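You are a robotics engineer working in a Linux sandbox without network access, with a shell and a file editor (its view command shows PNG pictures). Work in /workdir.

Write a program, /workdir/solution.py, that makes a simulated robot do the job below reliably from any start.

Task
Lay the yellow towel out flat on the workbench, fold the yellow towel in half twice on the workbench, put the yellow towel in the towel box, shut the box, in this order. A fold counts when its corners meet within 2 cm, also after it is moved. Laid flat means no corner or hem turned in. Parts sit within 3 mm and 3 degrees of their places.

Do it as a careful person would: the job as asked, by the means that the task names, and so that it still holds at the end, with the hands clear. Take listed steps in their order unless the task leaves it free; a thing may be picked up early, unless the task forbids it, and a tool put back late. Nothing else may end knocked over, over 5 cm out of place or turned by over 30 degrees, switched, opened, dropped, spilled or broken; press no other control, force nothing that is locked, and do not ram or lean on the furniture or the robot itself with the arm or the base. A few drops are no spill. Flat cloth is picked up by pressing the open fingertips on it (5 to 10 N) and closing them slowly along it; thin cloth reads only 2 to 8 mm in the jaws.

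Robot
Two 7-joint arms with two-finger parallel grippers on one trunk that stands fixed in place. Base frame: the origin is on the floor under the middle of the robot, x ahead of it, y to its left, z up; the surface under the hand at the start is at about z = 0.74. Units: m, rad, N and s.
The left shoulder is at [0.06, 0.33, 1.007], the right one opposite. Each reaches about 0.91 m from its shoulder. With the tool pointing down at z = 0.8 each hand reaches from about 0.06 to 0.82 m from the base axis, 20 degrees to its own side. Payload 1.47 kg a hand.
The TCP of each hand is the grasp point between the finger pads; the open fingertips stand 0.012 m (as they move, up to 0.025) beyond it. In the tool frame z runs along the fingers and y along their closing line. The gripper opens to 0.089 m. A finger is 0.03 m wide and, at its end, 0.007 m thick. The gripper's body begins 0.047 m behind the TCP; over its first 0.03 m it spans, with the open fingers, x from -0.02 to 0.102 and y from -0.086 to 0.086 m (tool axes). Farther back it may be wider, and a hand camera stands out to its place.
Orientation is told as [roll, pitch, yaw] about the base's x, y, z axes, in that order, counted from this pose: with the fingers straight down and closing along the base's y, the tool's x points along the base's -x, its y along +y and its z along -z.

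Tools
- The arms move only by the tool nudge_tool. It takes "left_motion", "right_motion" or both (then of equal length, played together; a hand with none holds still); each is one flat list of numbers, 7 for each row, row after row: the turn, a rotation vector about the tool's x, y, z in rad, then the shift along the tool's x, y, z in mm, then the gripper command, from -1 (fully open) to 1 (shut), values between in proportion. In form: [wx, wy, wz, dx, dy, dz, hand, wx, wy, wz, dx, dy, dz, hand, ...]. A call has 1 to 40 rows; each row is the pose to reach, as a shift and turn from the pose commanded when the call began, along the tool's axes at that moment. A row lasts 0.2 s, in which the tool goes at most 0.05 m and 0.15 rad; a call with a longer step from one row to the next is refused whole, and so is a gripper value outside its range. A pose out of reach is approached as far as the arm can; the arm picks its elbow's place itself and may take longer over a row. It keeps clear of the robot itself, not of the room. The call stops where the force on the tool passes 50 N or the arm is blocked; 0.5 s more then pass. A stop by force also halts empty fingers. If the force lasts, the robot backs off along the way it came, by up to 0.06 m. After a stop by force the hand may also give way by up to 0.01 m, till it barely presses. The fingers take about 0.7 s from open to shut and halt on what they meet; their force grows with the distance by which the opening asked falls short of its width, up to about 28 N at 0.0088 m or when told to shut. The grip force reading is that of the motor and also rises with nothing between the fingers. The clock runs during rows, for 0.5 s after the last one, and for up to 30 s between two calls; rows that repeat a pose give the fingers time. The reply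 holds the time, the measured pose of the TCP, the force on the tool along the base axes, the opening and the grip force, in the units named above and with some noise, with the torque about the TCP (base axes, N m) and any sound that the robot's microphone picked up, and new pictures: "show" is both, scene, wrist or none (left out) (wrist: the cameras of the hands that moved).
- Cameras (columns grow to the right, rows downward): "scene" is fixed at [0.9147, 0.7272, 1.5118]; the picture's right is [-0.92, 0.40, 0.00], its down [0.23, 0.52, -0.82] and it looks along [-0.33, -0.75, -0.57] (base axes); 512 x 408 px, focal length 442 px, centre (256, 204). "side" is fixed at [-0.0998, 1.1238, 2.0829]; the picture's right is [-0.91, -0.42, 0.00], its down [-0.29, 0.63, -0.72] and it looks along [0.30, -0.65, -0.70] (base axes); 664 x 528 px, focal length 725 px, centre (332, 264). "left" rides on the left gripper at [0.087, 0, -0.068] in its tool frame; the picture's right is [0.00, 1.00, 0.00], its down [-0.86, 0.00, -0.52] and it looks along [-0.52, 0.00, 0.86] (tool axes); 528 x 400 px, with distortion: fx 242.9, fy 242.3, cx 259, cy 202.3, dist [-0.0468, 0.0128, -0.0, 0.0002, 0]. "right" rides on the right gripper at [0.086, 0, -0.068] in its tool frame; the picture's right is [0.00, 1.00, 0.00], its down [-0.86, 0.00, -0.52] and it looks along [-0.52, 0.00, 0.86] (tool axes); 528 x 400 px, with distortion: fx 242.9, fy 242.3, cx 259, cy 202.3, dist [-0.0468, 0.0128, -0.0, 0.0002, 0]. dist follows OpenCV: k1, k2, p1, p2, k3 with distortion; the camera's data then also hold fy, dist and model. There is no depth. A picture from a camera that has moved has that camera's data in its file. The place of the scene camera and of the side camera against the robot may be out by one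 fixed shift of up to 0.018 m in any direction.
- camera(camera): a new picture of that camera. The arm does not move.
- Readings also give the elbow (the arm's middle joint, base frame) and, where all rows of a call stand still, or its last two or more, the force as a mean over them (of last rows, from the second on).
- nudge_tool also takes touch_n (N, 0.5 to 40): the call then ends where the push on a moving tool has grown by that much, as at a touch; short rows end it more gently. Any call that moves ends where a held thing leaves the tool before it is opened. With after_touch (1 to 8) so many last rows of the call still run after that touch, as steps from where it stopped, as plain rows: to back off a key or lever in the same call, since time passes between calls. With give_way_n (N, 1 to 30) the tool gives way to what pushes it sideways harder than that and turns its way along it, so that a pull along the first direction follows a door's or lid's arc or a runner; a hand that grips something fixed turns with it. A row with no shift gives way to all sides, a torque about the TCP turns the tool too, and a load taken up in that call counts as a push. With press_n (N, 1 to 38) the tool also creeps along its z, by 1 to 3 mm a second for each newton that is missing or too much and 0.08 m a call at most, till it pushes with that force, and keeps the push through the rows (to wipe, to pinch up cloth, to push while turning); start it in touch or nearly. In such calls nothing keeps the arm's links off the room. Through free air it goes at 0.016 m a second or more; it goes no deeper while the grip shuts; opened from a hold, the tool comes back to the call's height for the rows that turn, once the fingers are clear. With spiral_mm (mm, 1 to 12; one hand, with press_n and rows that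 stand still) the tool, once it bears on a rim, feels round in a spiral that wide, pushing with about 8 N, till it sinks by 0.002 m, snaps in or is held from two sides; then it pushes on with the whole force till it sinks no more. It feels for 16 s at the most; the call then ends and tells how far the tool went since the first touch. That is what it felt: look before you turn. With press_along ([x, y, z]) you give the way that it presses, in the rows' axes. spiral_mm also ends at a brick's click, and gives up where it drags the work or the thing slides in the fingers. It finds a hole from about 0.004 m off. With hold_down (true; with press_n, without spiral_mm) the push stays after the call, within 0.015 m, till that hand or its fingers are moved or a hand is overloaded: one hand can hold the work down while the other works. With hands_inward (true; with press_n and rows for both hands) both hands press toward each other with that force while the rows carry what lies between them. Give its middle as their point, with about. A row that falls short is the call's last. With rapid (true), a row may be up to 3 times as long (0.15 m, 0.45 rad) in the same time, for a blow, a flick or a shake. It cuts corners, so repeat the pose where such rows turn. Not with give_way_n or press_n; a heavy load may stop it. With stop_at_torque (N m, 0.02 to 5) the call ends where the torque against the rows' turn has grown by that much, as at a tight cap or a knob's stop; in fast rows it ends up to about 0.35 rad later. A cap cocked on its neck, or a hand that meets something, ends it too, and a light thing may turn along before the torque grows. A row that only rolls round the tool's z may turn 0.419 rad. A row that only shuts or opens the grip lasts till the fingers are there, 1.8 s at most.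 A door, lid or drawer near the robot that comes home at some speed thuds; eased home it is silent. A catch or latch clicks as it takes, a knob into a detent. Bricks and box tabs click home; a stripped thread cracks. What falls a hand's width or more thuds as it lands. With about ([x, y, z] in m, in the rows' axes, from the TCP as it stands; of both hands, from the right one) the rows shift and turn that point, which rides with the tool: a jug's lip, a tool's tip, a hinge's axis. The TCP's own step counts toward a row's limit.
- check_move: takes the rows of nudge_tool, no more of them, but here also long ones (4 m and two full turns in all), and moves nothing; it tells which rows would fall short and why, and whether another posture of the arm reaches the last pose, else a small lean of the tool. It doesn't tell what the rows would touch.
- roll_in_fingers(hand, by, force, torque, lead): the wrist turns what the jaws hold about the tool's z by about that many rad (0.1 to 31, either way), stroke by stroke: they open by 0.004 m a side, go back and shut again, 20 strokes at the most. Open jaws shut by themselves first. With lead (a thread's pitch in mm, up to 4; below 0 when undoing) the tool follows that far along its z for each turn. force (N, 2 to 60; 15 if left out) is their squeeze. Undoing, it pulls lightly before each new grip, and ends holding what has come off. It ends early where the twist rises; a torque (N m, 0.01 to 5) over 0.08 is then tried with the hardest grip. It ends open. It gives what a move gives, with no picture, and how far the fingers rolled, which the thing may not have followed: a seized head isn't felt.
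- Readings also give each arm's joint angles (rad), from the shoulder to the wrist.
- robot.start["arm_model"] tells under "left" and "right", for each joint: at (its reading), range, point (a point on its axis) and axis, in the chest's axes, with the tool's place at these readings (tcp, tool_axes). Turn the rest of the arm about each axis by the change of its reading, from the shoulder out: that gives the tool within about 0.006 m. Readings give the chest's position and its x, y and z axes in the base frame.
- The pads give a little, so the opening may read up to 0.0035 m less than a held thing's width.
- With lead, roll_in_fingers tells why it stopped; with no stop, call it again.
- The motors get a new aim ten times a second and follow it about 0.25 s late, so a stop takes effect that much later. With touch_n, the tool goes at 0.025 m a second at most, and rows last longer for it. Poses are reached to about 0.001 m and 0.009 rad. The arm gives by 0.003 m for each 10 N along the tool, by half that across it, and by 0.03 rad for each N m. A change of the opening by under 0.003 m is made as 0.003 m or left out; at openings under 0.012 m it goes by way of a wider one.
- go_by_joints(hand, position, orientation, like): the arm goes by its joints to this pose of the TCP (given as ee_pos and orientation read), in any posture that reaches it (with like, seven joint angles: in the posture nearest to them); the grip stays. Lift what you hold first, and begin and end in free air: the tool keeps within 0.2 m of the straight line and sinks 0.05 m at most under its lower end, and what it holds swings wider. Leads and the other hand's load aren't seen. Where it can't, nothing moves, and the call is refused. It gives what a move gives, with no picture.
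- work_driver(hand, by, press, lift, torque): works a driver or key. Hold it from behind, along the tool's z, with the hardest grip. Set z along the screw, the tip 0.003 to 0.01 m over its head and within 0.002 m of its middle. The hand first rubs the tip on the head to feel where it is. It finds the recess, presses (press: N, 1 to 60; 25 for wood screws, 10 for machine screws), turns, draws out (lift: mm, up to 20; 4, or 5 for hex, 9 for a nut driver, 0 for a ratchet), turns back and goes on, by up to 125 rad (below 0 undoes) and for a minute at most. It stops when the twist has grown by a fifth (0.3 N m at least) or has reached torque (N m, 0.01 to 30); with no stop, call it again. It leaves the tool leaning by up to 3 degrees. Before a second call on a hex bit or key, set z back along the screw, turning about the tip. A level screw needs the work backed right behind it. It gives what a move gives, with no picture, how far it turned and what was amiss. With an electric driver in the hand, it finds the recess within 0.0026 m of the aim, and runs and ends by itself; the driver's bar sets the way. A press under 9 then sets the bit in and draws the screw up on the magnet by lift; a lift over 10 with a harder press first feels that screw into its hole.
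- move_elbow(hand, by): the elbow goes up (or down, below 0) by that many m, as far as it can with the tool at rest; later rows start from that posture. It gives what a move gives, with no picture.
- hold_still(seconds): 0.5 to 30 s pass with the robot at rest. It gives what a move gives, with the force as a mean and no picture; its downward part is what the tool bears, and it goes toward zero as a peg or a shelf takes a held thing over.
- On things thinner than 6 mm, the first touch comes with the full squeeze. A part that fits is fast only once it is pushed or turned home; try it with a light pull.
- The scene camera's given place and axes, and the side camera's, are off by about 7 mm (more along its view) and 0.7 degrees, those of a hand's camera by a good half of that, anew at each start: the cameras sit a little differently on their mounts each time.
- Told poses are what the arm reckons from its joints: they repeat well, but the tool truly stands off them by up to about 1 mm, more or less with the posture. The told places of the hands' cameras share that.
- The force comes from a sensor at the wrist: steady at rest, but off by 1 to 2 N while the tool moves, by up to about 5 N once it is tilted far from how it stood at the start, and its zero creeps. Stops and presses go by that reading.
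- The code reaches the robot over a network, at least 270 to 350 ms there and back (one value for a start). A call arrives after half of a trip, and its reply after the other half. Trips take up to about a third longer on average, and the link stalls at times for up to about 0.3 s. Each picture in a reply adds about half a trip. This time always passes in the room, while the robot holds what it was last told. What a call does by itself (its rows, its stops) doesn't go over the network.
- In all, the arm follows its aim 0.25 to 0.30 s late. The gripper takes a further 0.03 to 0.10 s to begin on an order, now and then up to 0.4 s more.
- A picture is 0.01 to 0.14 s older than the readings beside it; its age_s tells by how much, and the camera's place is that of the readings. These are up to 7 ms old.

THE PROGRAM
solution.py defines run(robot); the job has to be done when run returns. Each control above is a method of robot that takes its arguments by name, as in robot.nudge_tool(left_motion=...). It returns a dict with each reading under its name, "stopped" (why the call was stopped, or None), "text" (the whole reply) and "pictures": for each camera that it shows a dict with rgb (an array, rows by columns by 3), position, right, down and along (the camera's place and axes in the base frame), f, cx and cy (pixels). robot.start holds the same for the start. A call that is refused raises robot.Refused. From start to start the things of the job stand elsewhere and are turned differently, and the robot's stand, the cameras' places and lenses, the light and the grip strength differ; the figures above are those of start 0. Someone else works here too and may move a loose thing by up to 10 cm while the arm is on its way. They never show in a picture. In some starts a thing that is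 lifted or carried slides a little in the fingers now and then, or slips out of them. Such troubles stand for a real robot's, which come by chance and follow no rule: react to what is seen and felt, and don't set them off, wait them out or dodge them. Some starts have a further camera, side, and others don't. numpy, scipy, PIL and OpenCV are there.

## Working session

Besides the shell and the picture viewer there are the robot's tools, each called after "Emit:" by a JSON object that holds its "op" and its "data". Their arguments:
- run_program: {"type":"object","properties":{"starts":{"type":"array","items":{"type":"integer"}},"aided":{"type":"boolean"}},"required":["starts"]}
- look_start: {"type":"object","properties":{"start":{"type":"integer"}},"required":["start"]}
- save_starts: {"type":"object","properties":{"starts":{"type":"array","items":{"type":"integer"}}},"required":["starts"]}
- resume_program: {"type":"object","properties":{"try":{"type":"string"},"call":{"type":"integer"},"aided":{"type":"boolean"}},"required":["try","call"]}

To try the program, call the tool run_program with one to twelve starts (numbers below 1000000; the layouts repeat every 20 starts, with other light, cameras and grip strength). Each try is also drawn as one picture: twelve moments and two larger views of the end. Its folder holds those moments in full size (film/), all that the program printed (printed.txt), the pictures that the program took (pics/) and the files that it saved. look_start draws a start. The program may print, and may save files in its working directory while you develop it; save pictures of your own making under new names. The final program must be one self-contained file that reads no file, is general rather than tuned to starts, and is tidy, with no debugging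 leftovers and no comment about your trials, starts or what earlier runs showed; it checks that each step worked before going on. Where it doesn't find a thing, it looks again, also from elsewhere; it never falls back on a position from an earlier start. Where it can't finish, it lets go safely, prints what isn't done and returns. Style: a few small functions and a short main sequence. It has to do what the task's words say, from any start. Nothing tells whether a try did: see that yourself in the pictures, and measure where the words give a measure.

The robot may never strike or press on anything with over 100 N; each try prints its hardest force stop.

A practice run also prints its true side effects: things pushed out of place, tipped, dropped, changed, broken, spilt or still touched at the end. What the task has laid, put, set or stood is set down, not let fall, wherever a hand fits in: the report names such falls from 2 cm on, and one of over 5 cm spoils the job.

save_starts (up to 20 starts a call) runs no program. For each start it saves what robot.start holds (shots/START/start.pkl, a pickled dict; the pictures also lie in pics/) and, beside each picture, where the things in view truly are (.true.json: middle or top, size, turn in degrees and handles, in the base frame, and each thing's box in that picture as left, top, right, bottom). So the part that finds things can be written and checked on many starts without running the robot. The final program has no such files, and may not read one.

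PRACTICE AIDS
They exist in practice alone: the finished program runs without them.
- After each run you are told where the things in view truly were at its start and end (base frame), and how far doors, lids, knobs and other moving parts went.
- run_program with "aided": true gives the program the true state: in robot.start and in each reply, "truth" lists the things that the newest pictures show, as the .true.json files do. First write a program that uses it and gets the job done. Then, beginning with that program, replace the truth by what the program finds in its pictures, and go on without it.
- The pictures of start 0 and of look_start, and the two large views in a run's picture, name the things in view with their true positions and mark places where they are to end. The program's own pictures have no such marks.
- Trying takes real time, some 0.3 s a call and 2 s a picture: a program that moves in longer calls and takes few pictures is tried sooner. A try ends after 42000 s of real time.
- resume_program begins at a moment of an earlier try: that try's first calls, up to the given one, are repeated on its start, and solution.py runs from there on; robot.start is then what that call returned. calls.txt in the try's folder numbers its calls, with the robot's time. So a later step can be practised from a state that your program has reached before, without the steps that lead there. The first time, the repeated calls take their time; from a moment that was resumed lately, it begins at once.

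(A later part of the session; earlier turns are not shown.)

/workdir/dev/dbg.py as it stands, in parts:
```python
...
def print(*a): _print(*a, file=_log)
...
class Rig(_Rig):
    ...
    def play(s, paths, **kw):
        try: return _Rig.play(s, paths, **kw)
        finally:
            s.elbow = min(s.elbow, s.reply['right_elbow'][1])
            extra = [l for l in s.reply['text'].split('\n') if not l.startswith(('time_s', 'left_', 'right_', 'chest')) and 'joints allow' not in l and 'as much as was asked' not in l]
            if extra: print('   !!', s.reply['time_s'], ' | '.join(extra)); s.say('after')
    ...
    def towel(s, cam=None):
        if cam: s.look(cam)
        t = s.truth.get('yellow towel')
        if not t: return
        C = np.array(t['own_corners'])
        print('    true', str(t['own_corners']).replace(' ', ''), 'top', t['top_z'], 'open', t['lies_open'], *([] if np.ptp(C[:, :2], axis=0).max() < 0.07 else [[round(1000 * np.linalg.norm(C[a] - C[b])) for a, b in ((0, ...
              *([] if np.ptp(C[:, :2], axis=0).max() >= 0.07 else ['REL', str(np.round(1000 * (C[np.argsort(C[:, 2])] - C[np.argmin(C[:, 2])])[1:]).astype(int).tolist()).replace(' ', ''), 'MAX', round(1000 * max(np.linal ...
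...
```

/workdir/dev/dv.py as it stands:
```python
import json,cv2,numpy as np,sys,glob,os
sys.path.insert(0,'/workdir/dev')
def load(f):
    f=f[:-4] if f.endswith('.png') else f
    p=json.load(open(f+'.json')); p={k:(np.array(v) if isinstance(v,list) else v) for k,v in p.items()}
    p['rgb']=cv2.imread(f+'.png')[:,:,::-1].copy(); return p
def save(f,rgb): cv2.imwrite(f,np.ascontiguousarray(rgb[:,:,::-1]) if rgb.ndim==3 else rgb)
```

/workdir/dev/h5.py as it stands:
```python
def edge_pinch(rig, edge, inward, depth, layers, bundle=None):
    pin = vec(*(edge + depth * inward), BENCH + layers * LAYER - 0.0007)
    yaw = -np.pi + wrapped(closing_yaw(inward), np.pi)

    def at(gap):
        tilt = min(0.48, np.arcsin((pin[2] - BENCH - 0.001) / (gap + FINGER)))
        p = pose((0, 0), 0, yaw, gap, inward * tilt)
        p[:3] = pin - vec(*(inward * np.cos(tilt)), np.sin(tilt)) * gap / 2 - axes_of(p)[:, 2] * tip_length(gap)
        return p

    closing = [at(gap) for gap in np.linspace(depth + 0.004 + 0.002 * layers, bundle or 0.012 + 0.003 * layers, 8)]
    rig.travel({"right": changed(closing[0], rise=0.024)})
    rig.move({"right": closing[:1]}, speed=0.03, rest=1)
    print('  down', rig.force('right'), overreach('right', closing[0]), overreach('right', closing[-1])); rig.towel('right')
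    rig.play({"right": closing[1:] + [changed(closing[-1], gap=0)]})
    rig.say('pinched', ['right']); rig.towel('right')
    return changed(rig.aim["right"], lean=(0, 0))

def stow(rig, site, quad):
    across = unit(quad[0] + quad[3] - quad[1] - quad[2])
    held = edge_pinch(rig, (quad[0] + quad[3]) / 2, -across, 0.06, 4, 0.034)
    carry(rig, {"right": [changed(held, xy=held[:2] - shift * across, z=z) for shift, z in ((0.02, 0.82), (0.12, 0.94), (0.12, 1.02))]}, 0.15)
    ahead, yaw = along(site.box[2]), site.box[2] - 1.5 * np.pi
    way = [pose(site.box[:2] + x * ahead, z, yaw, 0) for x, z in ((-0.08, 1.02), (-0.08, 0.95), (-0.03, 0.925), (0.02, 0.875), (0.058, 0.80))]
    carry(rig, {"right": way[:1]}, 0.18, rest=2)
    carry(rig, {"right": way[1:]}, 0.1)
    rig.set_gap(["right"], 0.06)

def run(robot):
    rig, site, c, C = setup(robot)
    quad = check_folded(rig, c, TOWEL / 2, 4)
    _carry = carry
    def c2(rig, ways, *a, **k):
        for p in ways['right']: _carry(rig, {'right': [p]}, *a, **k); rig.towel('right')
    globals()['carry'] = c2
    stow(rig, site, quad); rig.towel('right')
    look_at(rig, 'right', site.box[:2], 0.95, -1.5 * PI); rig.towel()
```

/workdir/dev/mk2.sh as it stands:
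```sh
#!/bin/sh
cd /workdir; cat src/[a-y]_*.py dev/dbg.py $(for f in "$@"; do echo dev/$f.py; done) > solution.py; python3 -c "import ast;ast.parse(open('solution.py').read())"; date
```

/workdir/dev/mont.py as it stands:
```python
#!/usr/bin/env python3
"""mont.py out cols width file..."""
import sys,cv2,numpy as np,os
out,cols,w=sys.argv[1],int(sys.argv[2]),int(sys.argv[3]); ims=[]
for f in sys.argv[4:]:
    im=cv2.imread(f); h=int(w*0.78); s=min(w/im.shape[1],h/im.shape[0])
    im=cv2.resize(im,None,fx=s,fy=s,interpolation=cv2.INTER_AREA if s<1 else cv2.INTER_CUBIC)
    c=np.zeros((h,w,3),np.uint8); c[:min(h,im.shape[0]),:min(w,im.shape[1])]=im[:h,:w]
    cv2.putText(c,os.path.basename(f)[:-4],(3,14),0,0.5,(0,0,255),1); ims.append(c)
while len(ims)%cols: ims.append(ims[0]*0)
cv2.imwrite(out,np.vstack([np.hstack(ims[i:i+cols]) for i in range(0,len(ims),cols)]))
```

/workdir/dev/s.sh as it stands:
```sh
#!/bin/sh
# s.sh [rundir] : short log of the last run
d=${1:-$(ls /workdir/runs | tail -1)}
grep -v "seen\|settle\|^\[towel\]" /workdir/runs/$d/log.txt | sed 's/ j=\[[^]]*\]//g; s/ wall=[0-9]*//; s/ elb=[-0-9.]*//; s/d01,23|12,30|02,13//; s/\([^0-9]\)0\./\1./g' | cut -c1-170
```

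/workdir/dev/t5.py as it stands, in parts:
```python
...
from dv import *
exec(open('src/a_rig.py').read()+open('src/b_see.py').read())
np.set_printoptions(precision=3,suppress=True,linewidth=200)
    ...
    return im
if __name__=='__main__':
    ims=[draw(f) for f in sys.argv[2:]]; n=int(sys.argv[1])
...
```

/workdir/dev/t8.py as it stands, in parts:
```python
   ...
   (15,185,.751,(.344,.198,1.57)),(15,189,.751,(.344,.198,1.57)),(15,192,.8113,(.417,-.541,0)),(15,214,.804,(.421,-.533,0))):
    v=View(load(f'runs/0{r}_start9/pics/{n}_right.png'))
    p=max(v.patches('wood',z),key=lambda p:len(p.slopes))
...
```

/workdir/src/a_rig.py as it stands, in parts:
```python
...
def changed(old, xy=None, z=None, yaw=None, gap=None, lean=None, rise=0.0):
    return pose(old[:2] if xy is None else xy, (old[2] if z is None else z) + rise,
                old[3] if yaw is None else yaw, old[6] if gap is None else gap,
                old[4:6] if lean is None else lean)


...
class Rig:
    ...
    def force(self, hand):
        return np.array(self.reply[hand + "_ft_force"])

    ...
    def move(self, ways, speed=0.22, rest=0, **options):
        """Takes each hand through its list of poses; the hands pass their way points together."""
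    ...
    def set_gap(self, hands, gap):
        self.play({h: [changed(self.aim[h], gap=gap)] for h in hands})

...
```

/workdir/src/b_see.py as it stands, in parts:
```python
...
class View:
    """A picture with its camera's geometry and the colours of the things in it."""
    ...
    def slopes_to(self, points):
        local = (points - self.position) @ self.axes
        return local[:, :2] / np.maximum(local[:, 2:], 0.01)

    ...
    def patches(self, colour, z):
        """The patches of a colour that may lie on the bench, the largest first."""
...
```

View /workdir/v/m.png

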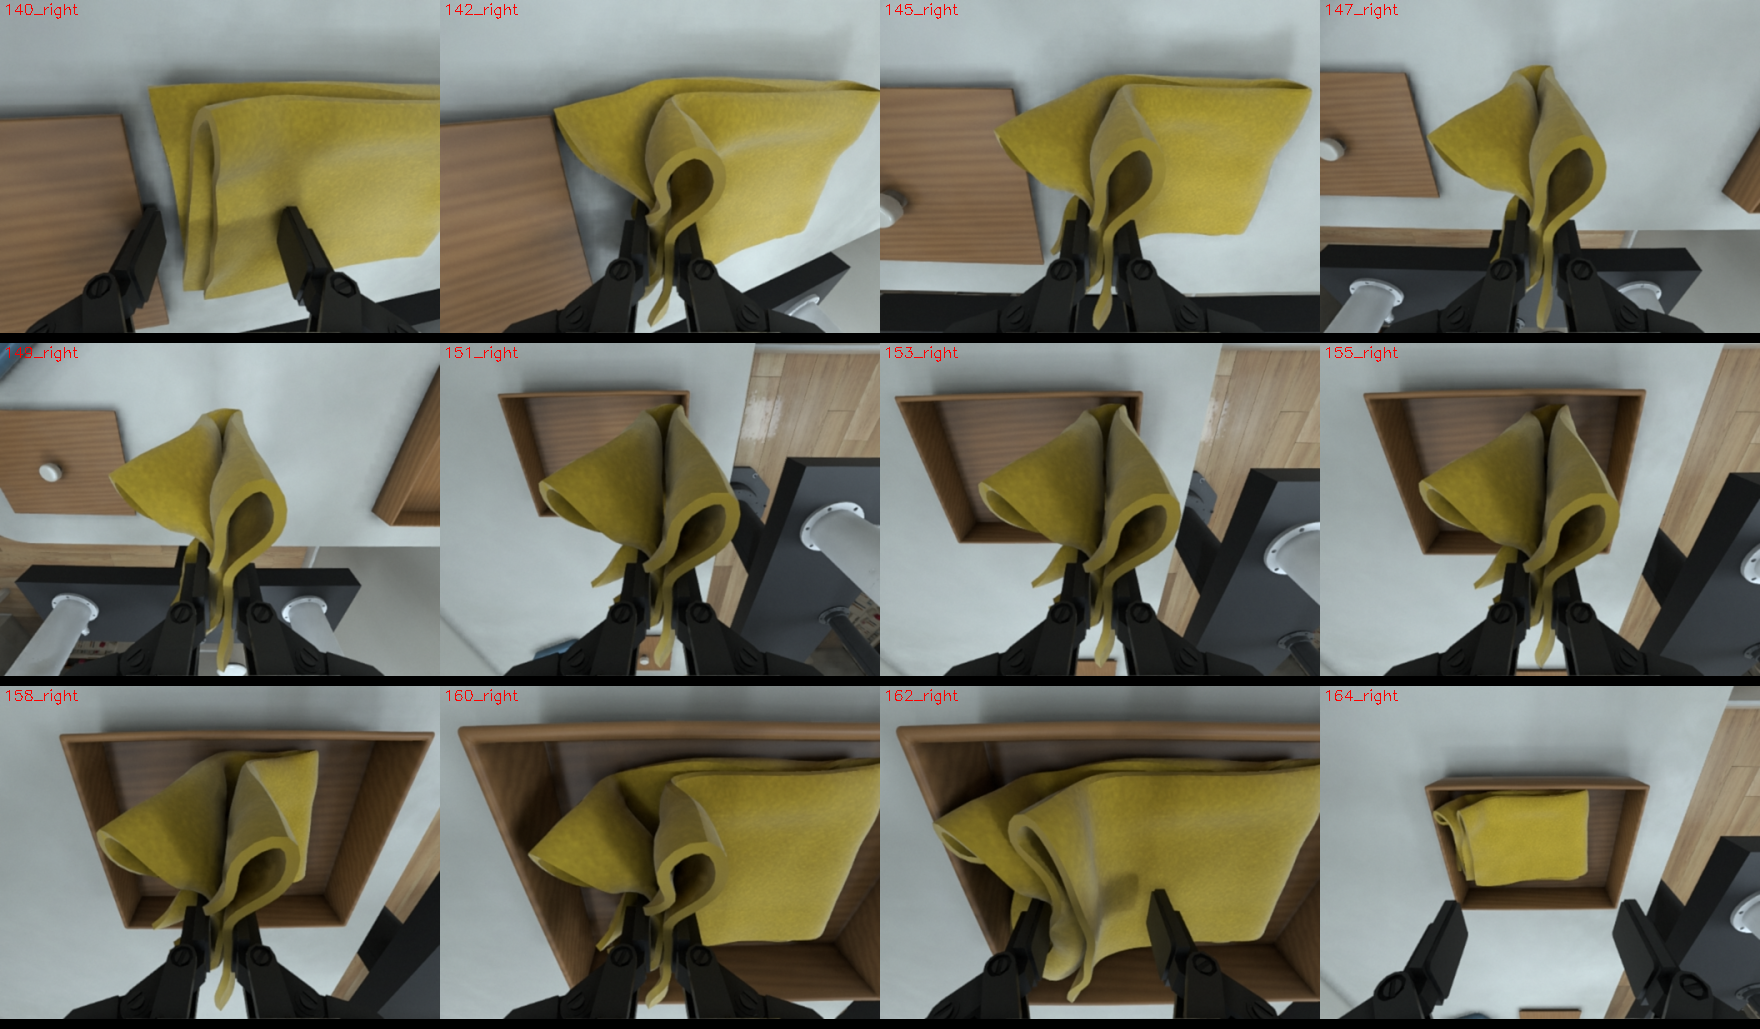

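```bash
cd /workdir && python3 - <<'EOF'
s=open('dev/h5.py').read()
s=s.replace("((-0.08, 1.02), (-0.08, 0.95), (-0.03, 0.925), (0.02, 0.875), (0.058, 0.80))","((-0.09, 1.02), (-0.09, 0.94), (-0.05, 0.91), (0.0, 0.855), (0.028, 0.80))")
s=s.replace("""    rig.set_gap(["right"], 0.06)
""","""    rig.set_gap(["right"], 0.055); rig.towel('right')
    rig.move({"right": [changed(way[-1], xy=way[-1][:2] + 0.035 * ahead, gap=0.055, rise=0.003)]}, speed=0.06)
""")
s=s.replace("for p in ways['right']: _carry(rig, {'right': [p]}, *a, **k); rig.towel('right')","_carry(rig, ways, *a, **k); rig.towel('right')")
s=s.replace("-across, 0.06, 4, 0.034)","-across, 0.05, 4, 0.026)").replace("depth + 0.004 + 0.002 * layers","depth + 0.007")
open('dev/h5.py','w').write(s)
EOF
dev/mk2.sh h4 h5
```

```text
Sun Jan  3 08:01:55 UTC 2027
```

Emit:
{"op": "resume_program", "data": {"try": "021_start12", "call": 102, "aided": true}}

```text
start 12: the program ran to its end; ended at 283 s after 21 calls; force stops 0; side effects: none; picture: runs/023_start12/film.png
truly, at the start (base frame, m): yellow towel middle [0.738, 0.248, 0.762], its own corners [[0.79, 0.215, 0.76], [0.793, 0.359, 0.796], [0.61, 0.273, 0.776], [0.703, 0.119, 0.747]], 33% lying open; workbench top [0.697, -0.145, 0.74], turned -90.0 degrees; towel box top [0.517, -0.485, 0.745], turned -90.0 degrees; towel box lid middle [0.471, 0.198, 0.757], turned -7.0 degrees; drip tray middle [0.74, 0.245, 0.754], turned -59.0 degrees
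truly, at the end (base frame, m): yellow towel middle [0.511, -0.492, 0.759], its own corners [[0.58, -0.421, 0.767], [0.597, -0.428, 0.755], [0.592, -0.427, 0.751], [0.616, -0.431, 0.748]], 29% lying open; workbench top [0.697, -0.145, 0.74], turned -90.0 degrees; towel box top [0.517, -0.485, 0.745], turned -90.0 degrees; towel box lid middle [0.477, 0.227, 0.757], turned 0.0 degrees; towel box middle [0.517, -0.485, 0.767], turned -90.0 degrees
```

```bash
cd /workdir && dev/s.sh | tail -14 | sed 's/true \[\[.*\]\] top/top/'; d=$(ls -d runs/* | tail -1); cd $d/pics; /workdir/dev/mont.py /workdir/v/m.png 4 440 $(ls *right.png | tail -8)
```

```text
    quad [[.431,.083],[.436,-.122],[.578,-.108],[.577,.085]]
  down [-1.5 -1.   6.2] -.07434553354982032 -.04149156011046573
    top .775 open .28 REL [[-9,5,6],[-8,12,12],[-8,-2,20]] MAX 14
[pinched] t=263.1 | r [.504,.056,.774] w=.0157
    top .792 open .25 REL [[-6,8,12],[-7,13,17],[-13,-4,43]] MAX 18
[carried] t=267.1 | r [.506,-.064,1.019] w=.0148
    top 1.033 open .08 REL [[-6,0,14],[-7,4,19],[-13,-32,38]] MAX 36
[carried] t=271.5 | r [.425,-.484,1.021] w=.0115
    top 1.033 open .08 REL [[-1,9,2],[2,7,7],[-36,20,34]] MAX 41
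[carried] t=276.4 | r [.544,-.486,.8] w=.0115
    top .819 open .22 REL [[0,9,4],[2,7,9],[-31,22,35]] MAX 38
    top .812 open .25 REL [[-3,10,4],[1,6,8],[-26,16,25]] MAX 31
    top .789 open .29 REL [[-24,4,3],[-19,3,7],[-36,10,19]] MAX 37
    top .79 open .29 REL [[-24,4,3],[-19,3,7],[-36,10,19]] MAX 37
```

View /workdir/v/m.png

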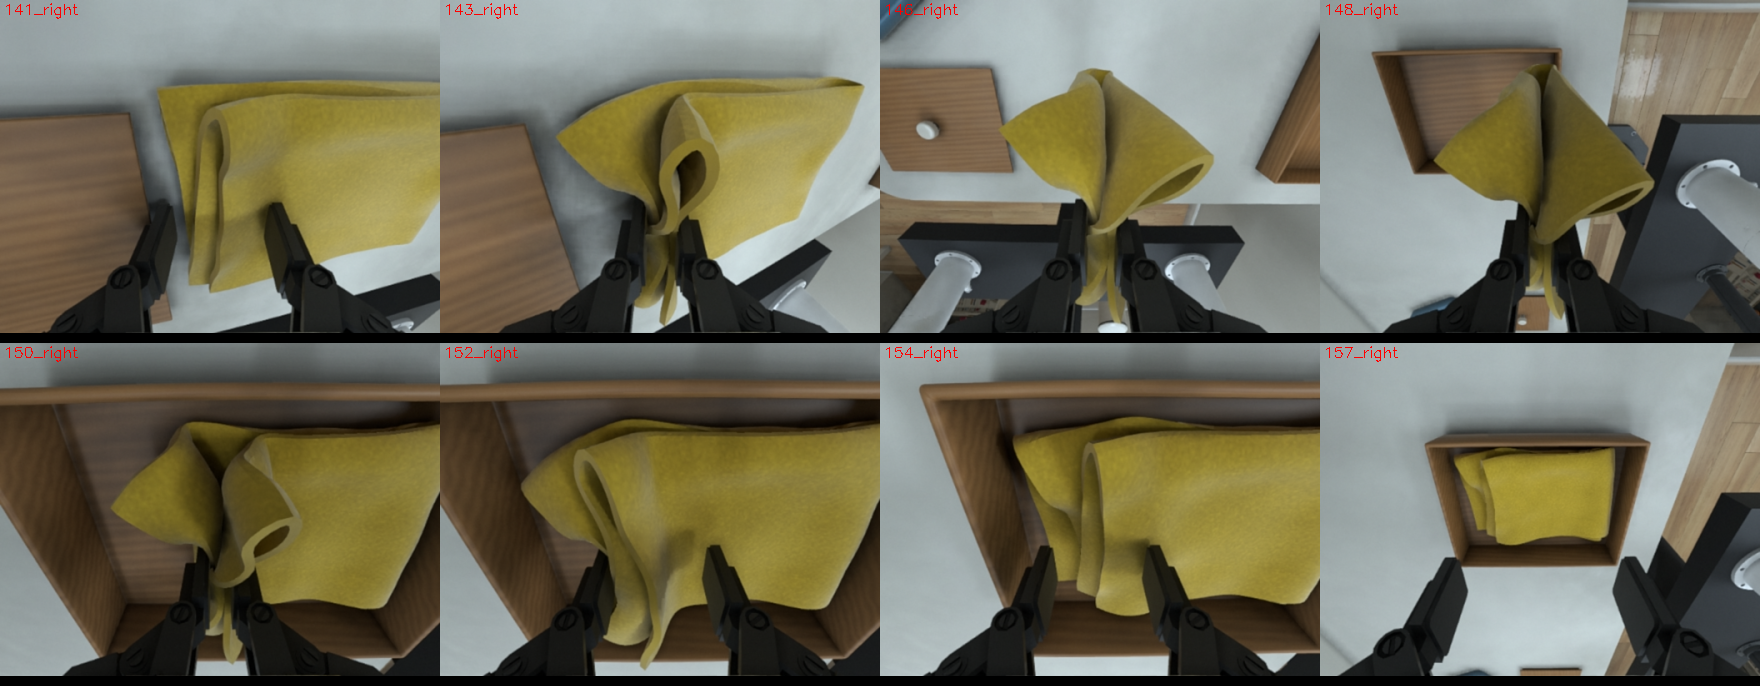

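```bash
cd /workdir && python3 - <<'EOF'
s=open('dev/h5.py').read()
s=s.replace("((-0.09, 1.02), (-0.09, 0.94), (-0.05, 0.91), (0.0, 0.855), (0.028, 0.80))","((-0.092, 1.02), (-0.092, 0.935), (-0.04, 0.90), (0.015, 0.845), (0.048, 0.80), (0.05, 0.785))")
a=s.index("""    rig.set_gap(["right"], 0.055)"""); b=s.index("def run(")
s=s[:a]+"""    print('  F', rig.force('right'))
    rig.play({"right": [changed(way[-1], xy=way[-1][:2] + (gap - 0.012) / 2 * ahead, gap=gap) for gap in np.linspace(0.012, 0.052, 7)]})
    print('  F', rig.force('right')); rig.towel('right')
    rig.move({"right": [changed(rig.aim["right"], rise=0.05)]}, speed=0.06)

"""+s[b:]
open('dev/h5.py','w').write(s)
EOF
dev/mk2.sh h4 h5
```

```text
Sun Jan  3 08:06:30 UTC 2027
```

Emit:
{"op": "resume_program", "data": {"try": "021_start12", "call": 102, "aided": true}}

```text
start 12: the program ran to its end; ended at 284 s after 21 calls; force stops 0; side effects: none; picture: runs/024_start12/film.png
truly, at the start (base frame, m): yellow towel middle [0.738, 0.248, 0.762], its own corners [[0.79, 0.215, 0.76], [0.793, 0.359, 0.796], [0.61, 0.273, 0.776], [0.703, 0.119, 0.747]], 33% lying open; workbench top [0.697, -0.145, 0.74], turned -90.0 degrees; towel box top [0.517, -0.485, 0.745], turned -90.0 degrees; towel box lid middle [0.471, 0.198, 0.757], turned -7.0 degrees; drip tray middle [0.74, 0.245, 0.754], turned -59.0 degrees
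truly, at the end (base frame, m): yellow towel middle [0.516, -0.491, 0.757], its own corners [[0.595, -0.419, 0.763], [0.612, -0.423, 0.755], [0.604, -0.426, 0.751], [0.609, -0.436, 0.748]], 27% lying open; workbench top [0.697, -0.145, 0.74], turned -90.0 degrees; towel box top [0.517, -0.485, 0.745], turned -90.0 degrees; towel box lid middle [0.477, 0.229, 0.757], turned 0.0 degrees; towel box middle [0.517, -0.485, 0.767], turned -90.0 degrees
```

```bash
cd /workdir && dev/s.sh | tail -14 | sed 's/true \[\[.*\]\] top/top/'; d=$(ls -d runs/* | tail -1); cd $d/pics; /workdir/dev/mont.py /workdir/v/m.png 4 440 $(ls *right.png | tail -4)
```

```text
    top .774 open .28 REL [[-8,5,6],[-8,12,12],[-8,-2,21]] MAX 14
[pinched] t=261.9 | r [.504,.055,.774] w=.0151
    top .792 open .25 REL [[-6,7,13],[-7,13,17],[-12,-5,44]] MAX 19
[carried] t=265.9 | r [.505,-.064,1.02] w=.0144
    top 1.032 open .09 REL [[-6,1,13],[-7,4,19],[-12,-30,37]] MAX 34
[carried] t=270.3 | r [.424,-.484,1.021] w=.0124
    top 1.033 open .08 REL [[-2,9,5],[1,7,9],[-36,18,35]] MAX 40
[carried] t=275.3 | r [.569,-.488,.789] w=.0128
    top .806 open .23 REL [[-3,12,6],[1,7,9],[-23,19,35]] MAX 30
  F [ 1.2 -2.2  6.6]
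  F [-1.2 -1.3  3.6]
    top .785 open .27 REL [[-6,9,2],[2,11,6],[-14,15,15]] MAX 21
    top .781 open .27 REL [[-5,10,3],[3,13,7],[-14,17,15]] MAX 22
    top .781 open .27 REL [[-5,10,3],[3,13,7],[-14,17,15]] MAX 22
```

View /workdir/v/m.png

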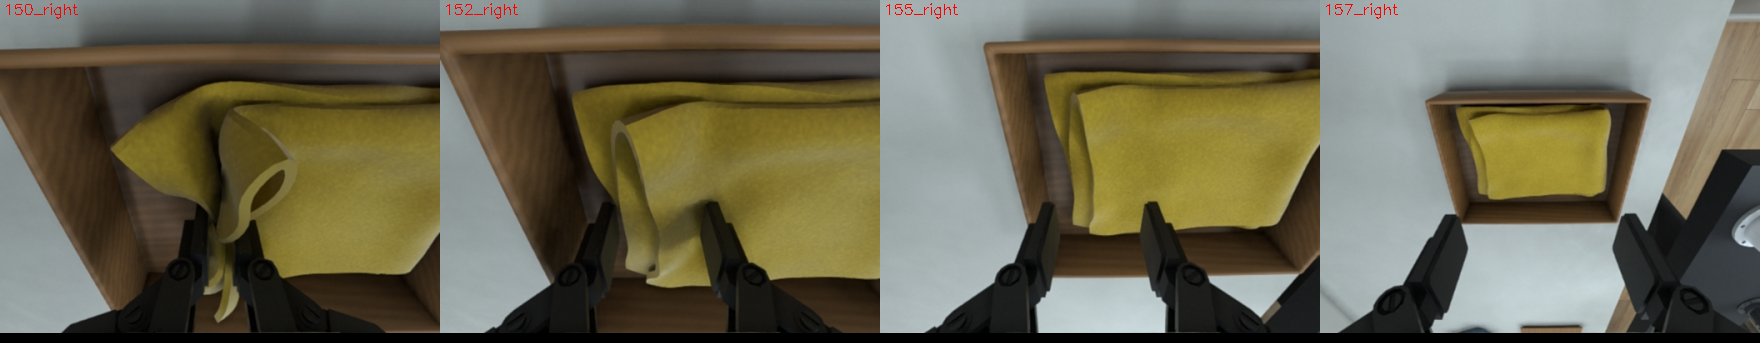

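```bash
cd /workdir
cat > dev/top.py <<'EOF'
import sys; sys.path.insert(0,'/workdir/dev')
from dv import *
exec(open('src/a_rig.py').read()+open('src/b_see.py').read())
def draw(f,z,S,H,W):
    pic=load(f); v=View(pic); ps=v.patches('towel',z)
    if not ps: return np.zeros((H,W,3),np.uint8)
    p=ps[0]; c=p.middle
    X,Y=np.meshgrid(c[0]+(H/2-np.arange(H))/S,c[1]+(W/2-np.arange(W))/S,indexing='ij')
    sl=v.slopes_to(np.column_stack([X.ravel(),Y.ravel(),X.ravel()*0+z])).clip(-1.6,1.6)
    uv=cv2.projectPoints(np.column_stack([sl,np.ones(len(sl))]),np.zeros(3),np.zeros(3),v.lens,v.dist)[0].reshape(H,W,2).astype(np.float32)
    im=cv2.remap(pic['rgb'],uv[...,0],uv[...,1],cv2.INTER_CUBIC).astype(float)
    im=np.clip(im*200/np.percentile(im[...,0],90),0,255).astype(np.uint8)
    for x in np.arange(-.3,.3,.02):
        for y in np.arange(-.3,.3,.02): cv2.circle(im,(int(W/2-y*S),int(H/2-x*S)),1,(0,0,255),-1)
    cv2.circle(im,(int(W/2-(v.position[1]-c[1])*S),int(H/2-(v.position[0]-c[0])*S)),5,(255,0,0),1)
    cv2.putText(im,f.split('/')[-3][:11]+' '+f.split('/')[-1][:3],(3,16),0,.55,(255,0,0),2)
    return im
if __name__=='__main__':
    n,z,S,H,W=int(sys.argv[1]),float(sys.argv[2]),*map(int,sys.argv[3:6])
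    ims=[draw(f,z,S,H,W) for f in sys.argv[6:]]
    while len(ims)%n: ims.append(ims[0]*0)
    save('v/m.png',np.vstack([np.hstack(ims[i:i+n]) for i in range(0,len(ims),n)]))
EOF
ls runs/017_start3/pics runs/017_start12/pics runs/017_start17/pics | grep right.png | tr '\n' ' ' | sed 's/_right.png//g'
```

```text
000 003 005 008 010 013 050 052 063 078 092 106 117 126 128 131 141 144 154 156 158 174 176 183 185 187 189 191 196 199 203 000 003 005 007 010 012 015 039 050 066 081 095 107 117 119 129 142 155 167 180 190 199 201 203 213 215 218 222 225 229 000 003 005 007 010 012 015 054 065 080 094 103 111 120 130 140 142 144 155 157 159 163 167 171 
```

```bash
cd /workdir && python3 dev/top.py 3 0.752 1300 400 600 runs/017_start3/pics/120_right.png runs/017_start12/pics/106_right.png runs/017_start17/pics/180_right.png runs/017_start3/pics/130_right.png runs/017_start12/pics/117_right.png runs/017_start17/pics/190_right.png runs/017_start3/pics/140_right.png runs/017_start12/pics/126_right.png runs/017_start17/pics/199_right.png
```

```text
(no output)
```

View /workdir/v/m.png

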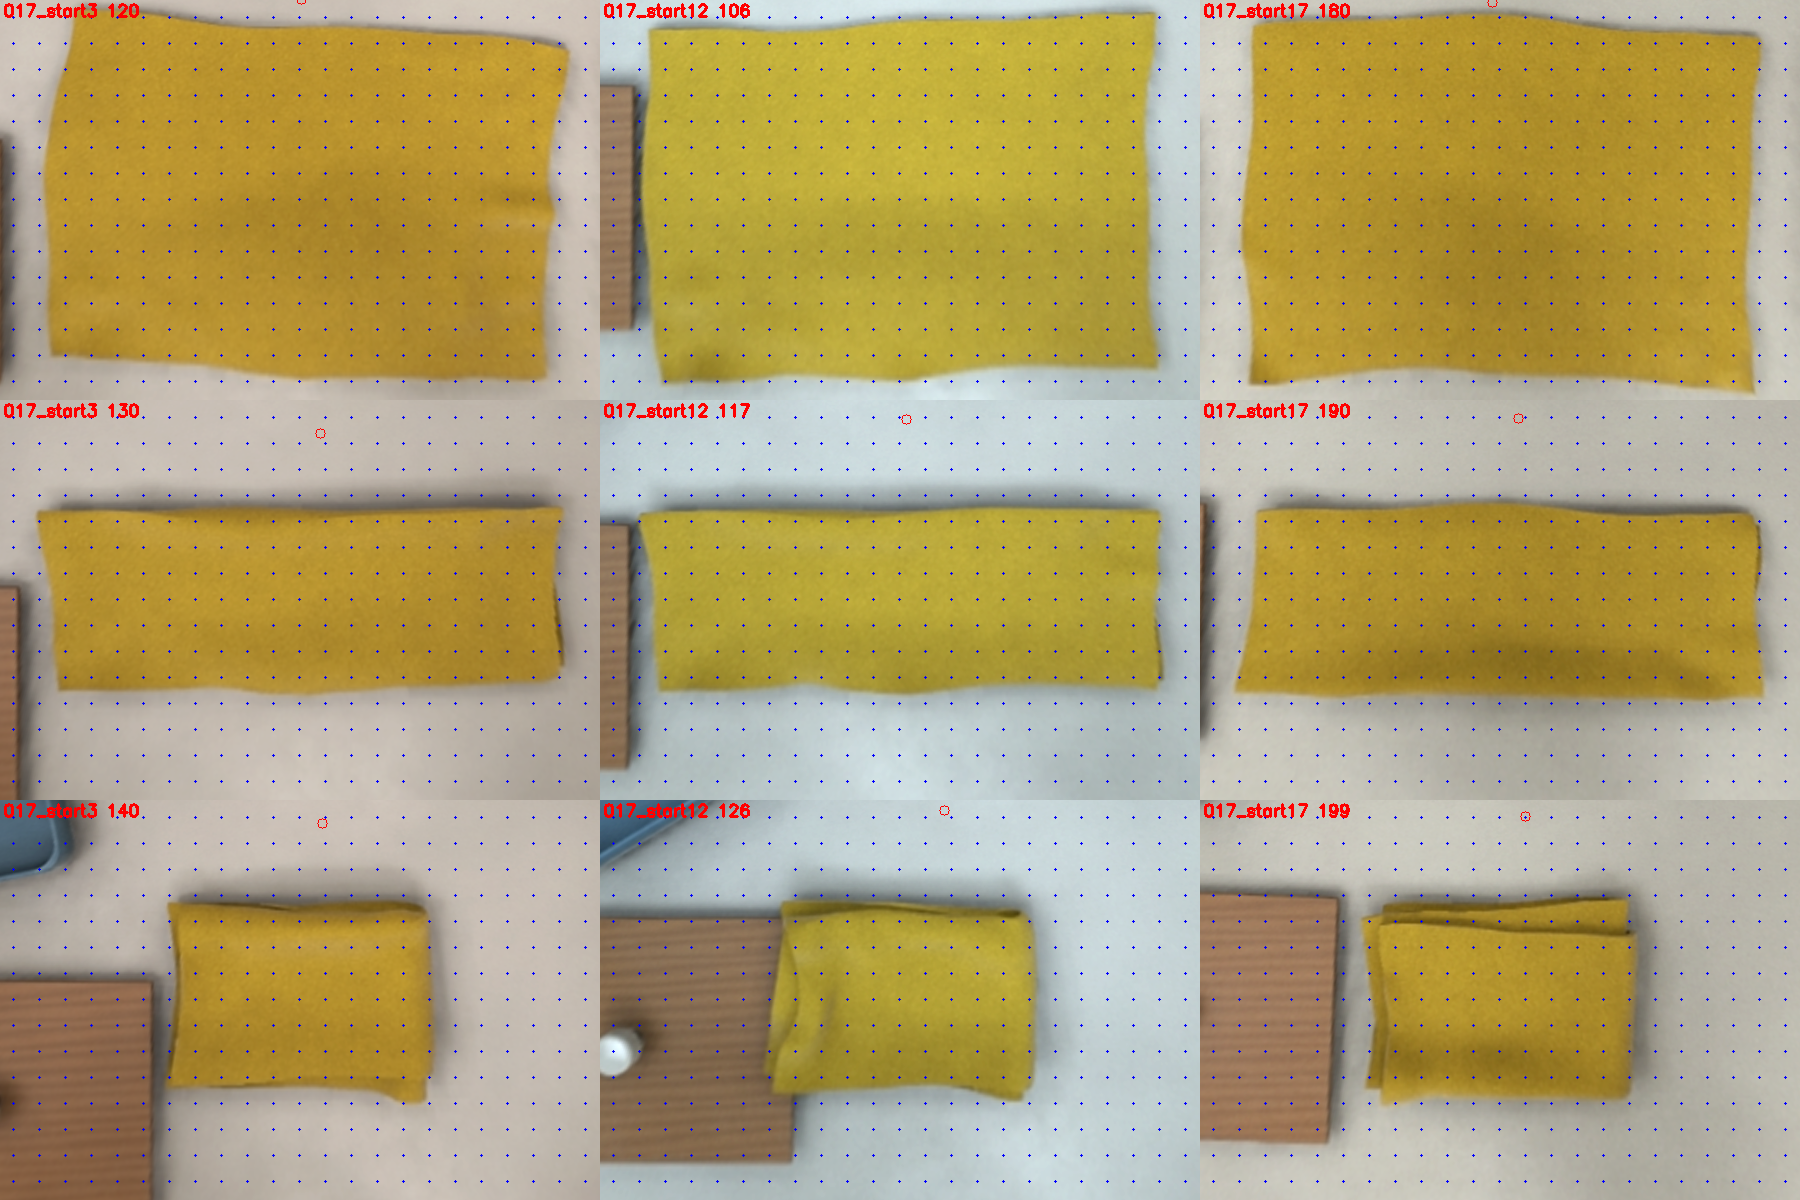

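```bash
cd /workdir
cat dev/dv.py | head -30; ls runs/017_start4/pics | grep png | tr '\n' ' '
cat > dev/t9.py <<'EOF'
import sys; sys.path.insert(0,'/workdir/dev')
from dv import *
ims=[]
for f in sys.argv[1:]:
    rgb=cv2.GaussianBlur(load(f)['rgb'].astype(np.float32),(0,0),0.7)+1
    top, low = rgb.max(2), rgb.min(2)
    grey = (top - low < 0.25 * top) & (top > np.percentile(top, 35)) & (top < 250)
    n=rgb/np.median(rgb[grey],0); r,g,b=n.transpose(2,0,1); w=r-b
    hue=(r-g)/np.maximum(w,1e-3); rich=w/r
    m=(rich>0.2)&(w>0.05)
    a=cv2.applyColorMap((np.clip((hue-0.3)/0.45,0,1)*255).astype(np.uint8),cv2.COLORMAP_JET)[...,::-1]*m[...,None]
    c=cv2.applyColorMap((np.clip((rich-0.2)/0.6,0,1)*255).astype(np.uint8),cv2.COLORMAP_JET)[...,::-1]*m[...,None]
    ims.append(cv2.resize(np.vstack([rgb.clip(0,255).astype(np.uint8),a,c]),None,fx=.6,fy=.6,interpolation=cv2.INTER_AREA))
save('v/m.png',np.hstack(ims))
EOF
python3 dev/t9.py $(ls runs/017_start4/pics/*left.png | tail -3 | head -1) runs/017_start0/pics/003_right.png runs/017_start3/pics/003_right.png runs/017_start12/pics/003_right.png runs/017_start17/pics/003_right.png runs/017_start5/pics/003_right.png
```

```text
import json,cv2,numpy as np,sys,glob,os
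sys.path.insert(0,'/workdir/dev')
def load(f):
    f=f[:-4] if f.endswith('.png') else f
    p=json.load(open(f+'.json')); p={k:(np.array(v) if isinstance(v,list) else v) for k,v in p.items()}
    p['rgb']=cv2.imread(f+'.png')[:,:,::-1].copy(); return p
def save(f,rgb): cv2.imwrite(f,np.ascontiguousarray(rgb[:,:,::-1]) if rgb.ndim==3 else rgb)
000_left.png 000_right.png 000_scene.png 000_side.png 003_right.png 005_right.png 007_right.png 010_right.png 012_right.png 015_right.png 018_left.png 020_left.png 023_left.png 025_left.png 033_left.png 036_left.png 038_left.png 041_right.png 043_right.png 046_left.png 048_right.png 051_right.png 053_left.png 056_left.png 058_left.png 061_right.png 063_right.png 066_left.png 068_right.png 071_right.png 073_left.png 076_left.png 078_left.png 081_right.png 083_right.png 086_left.png 088_right.png 091_right.png 
```

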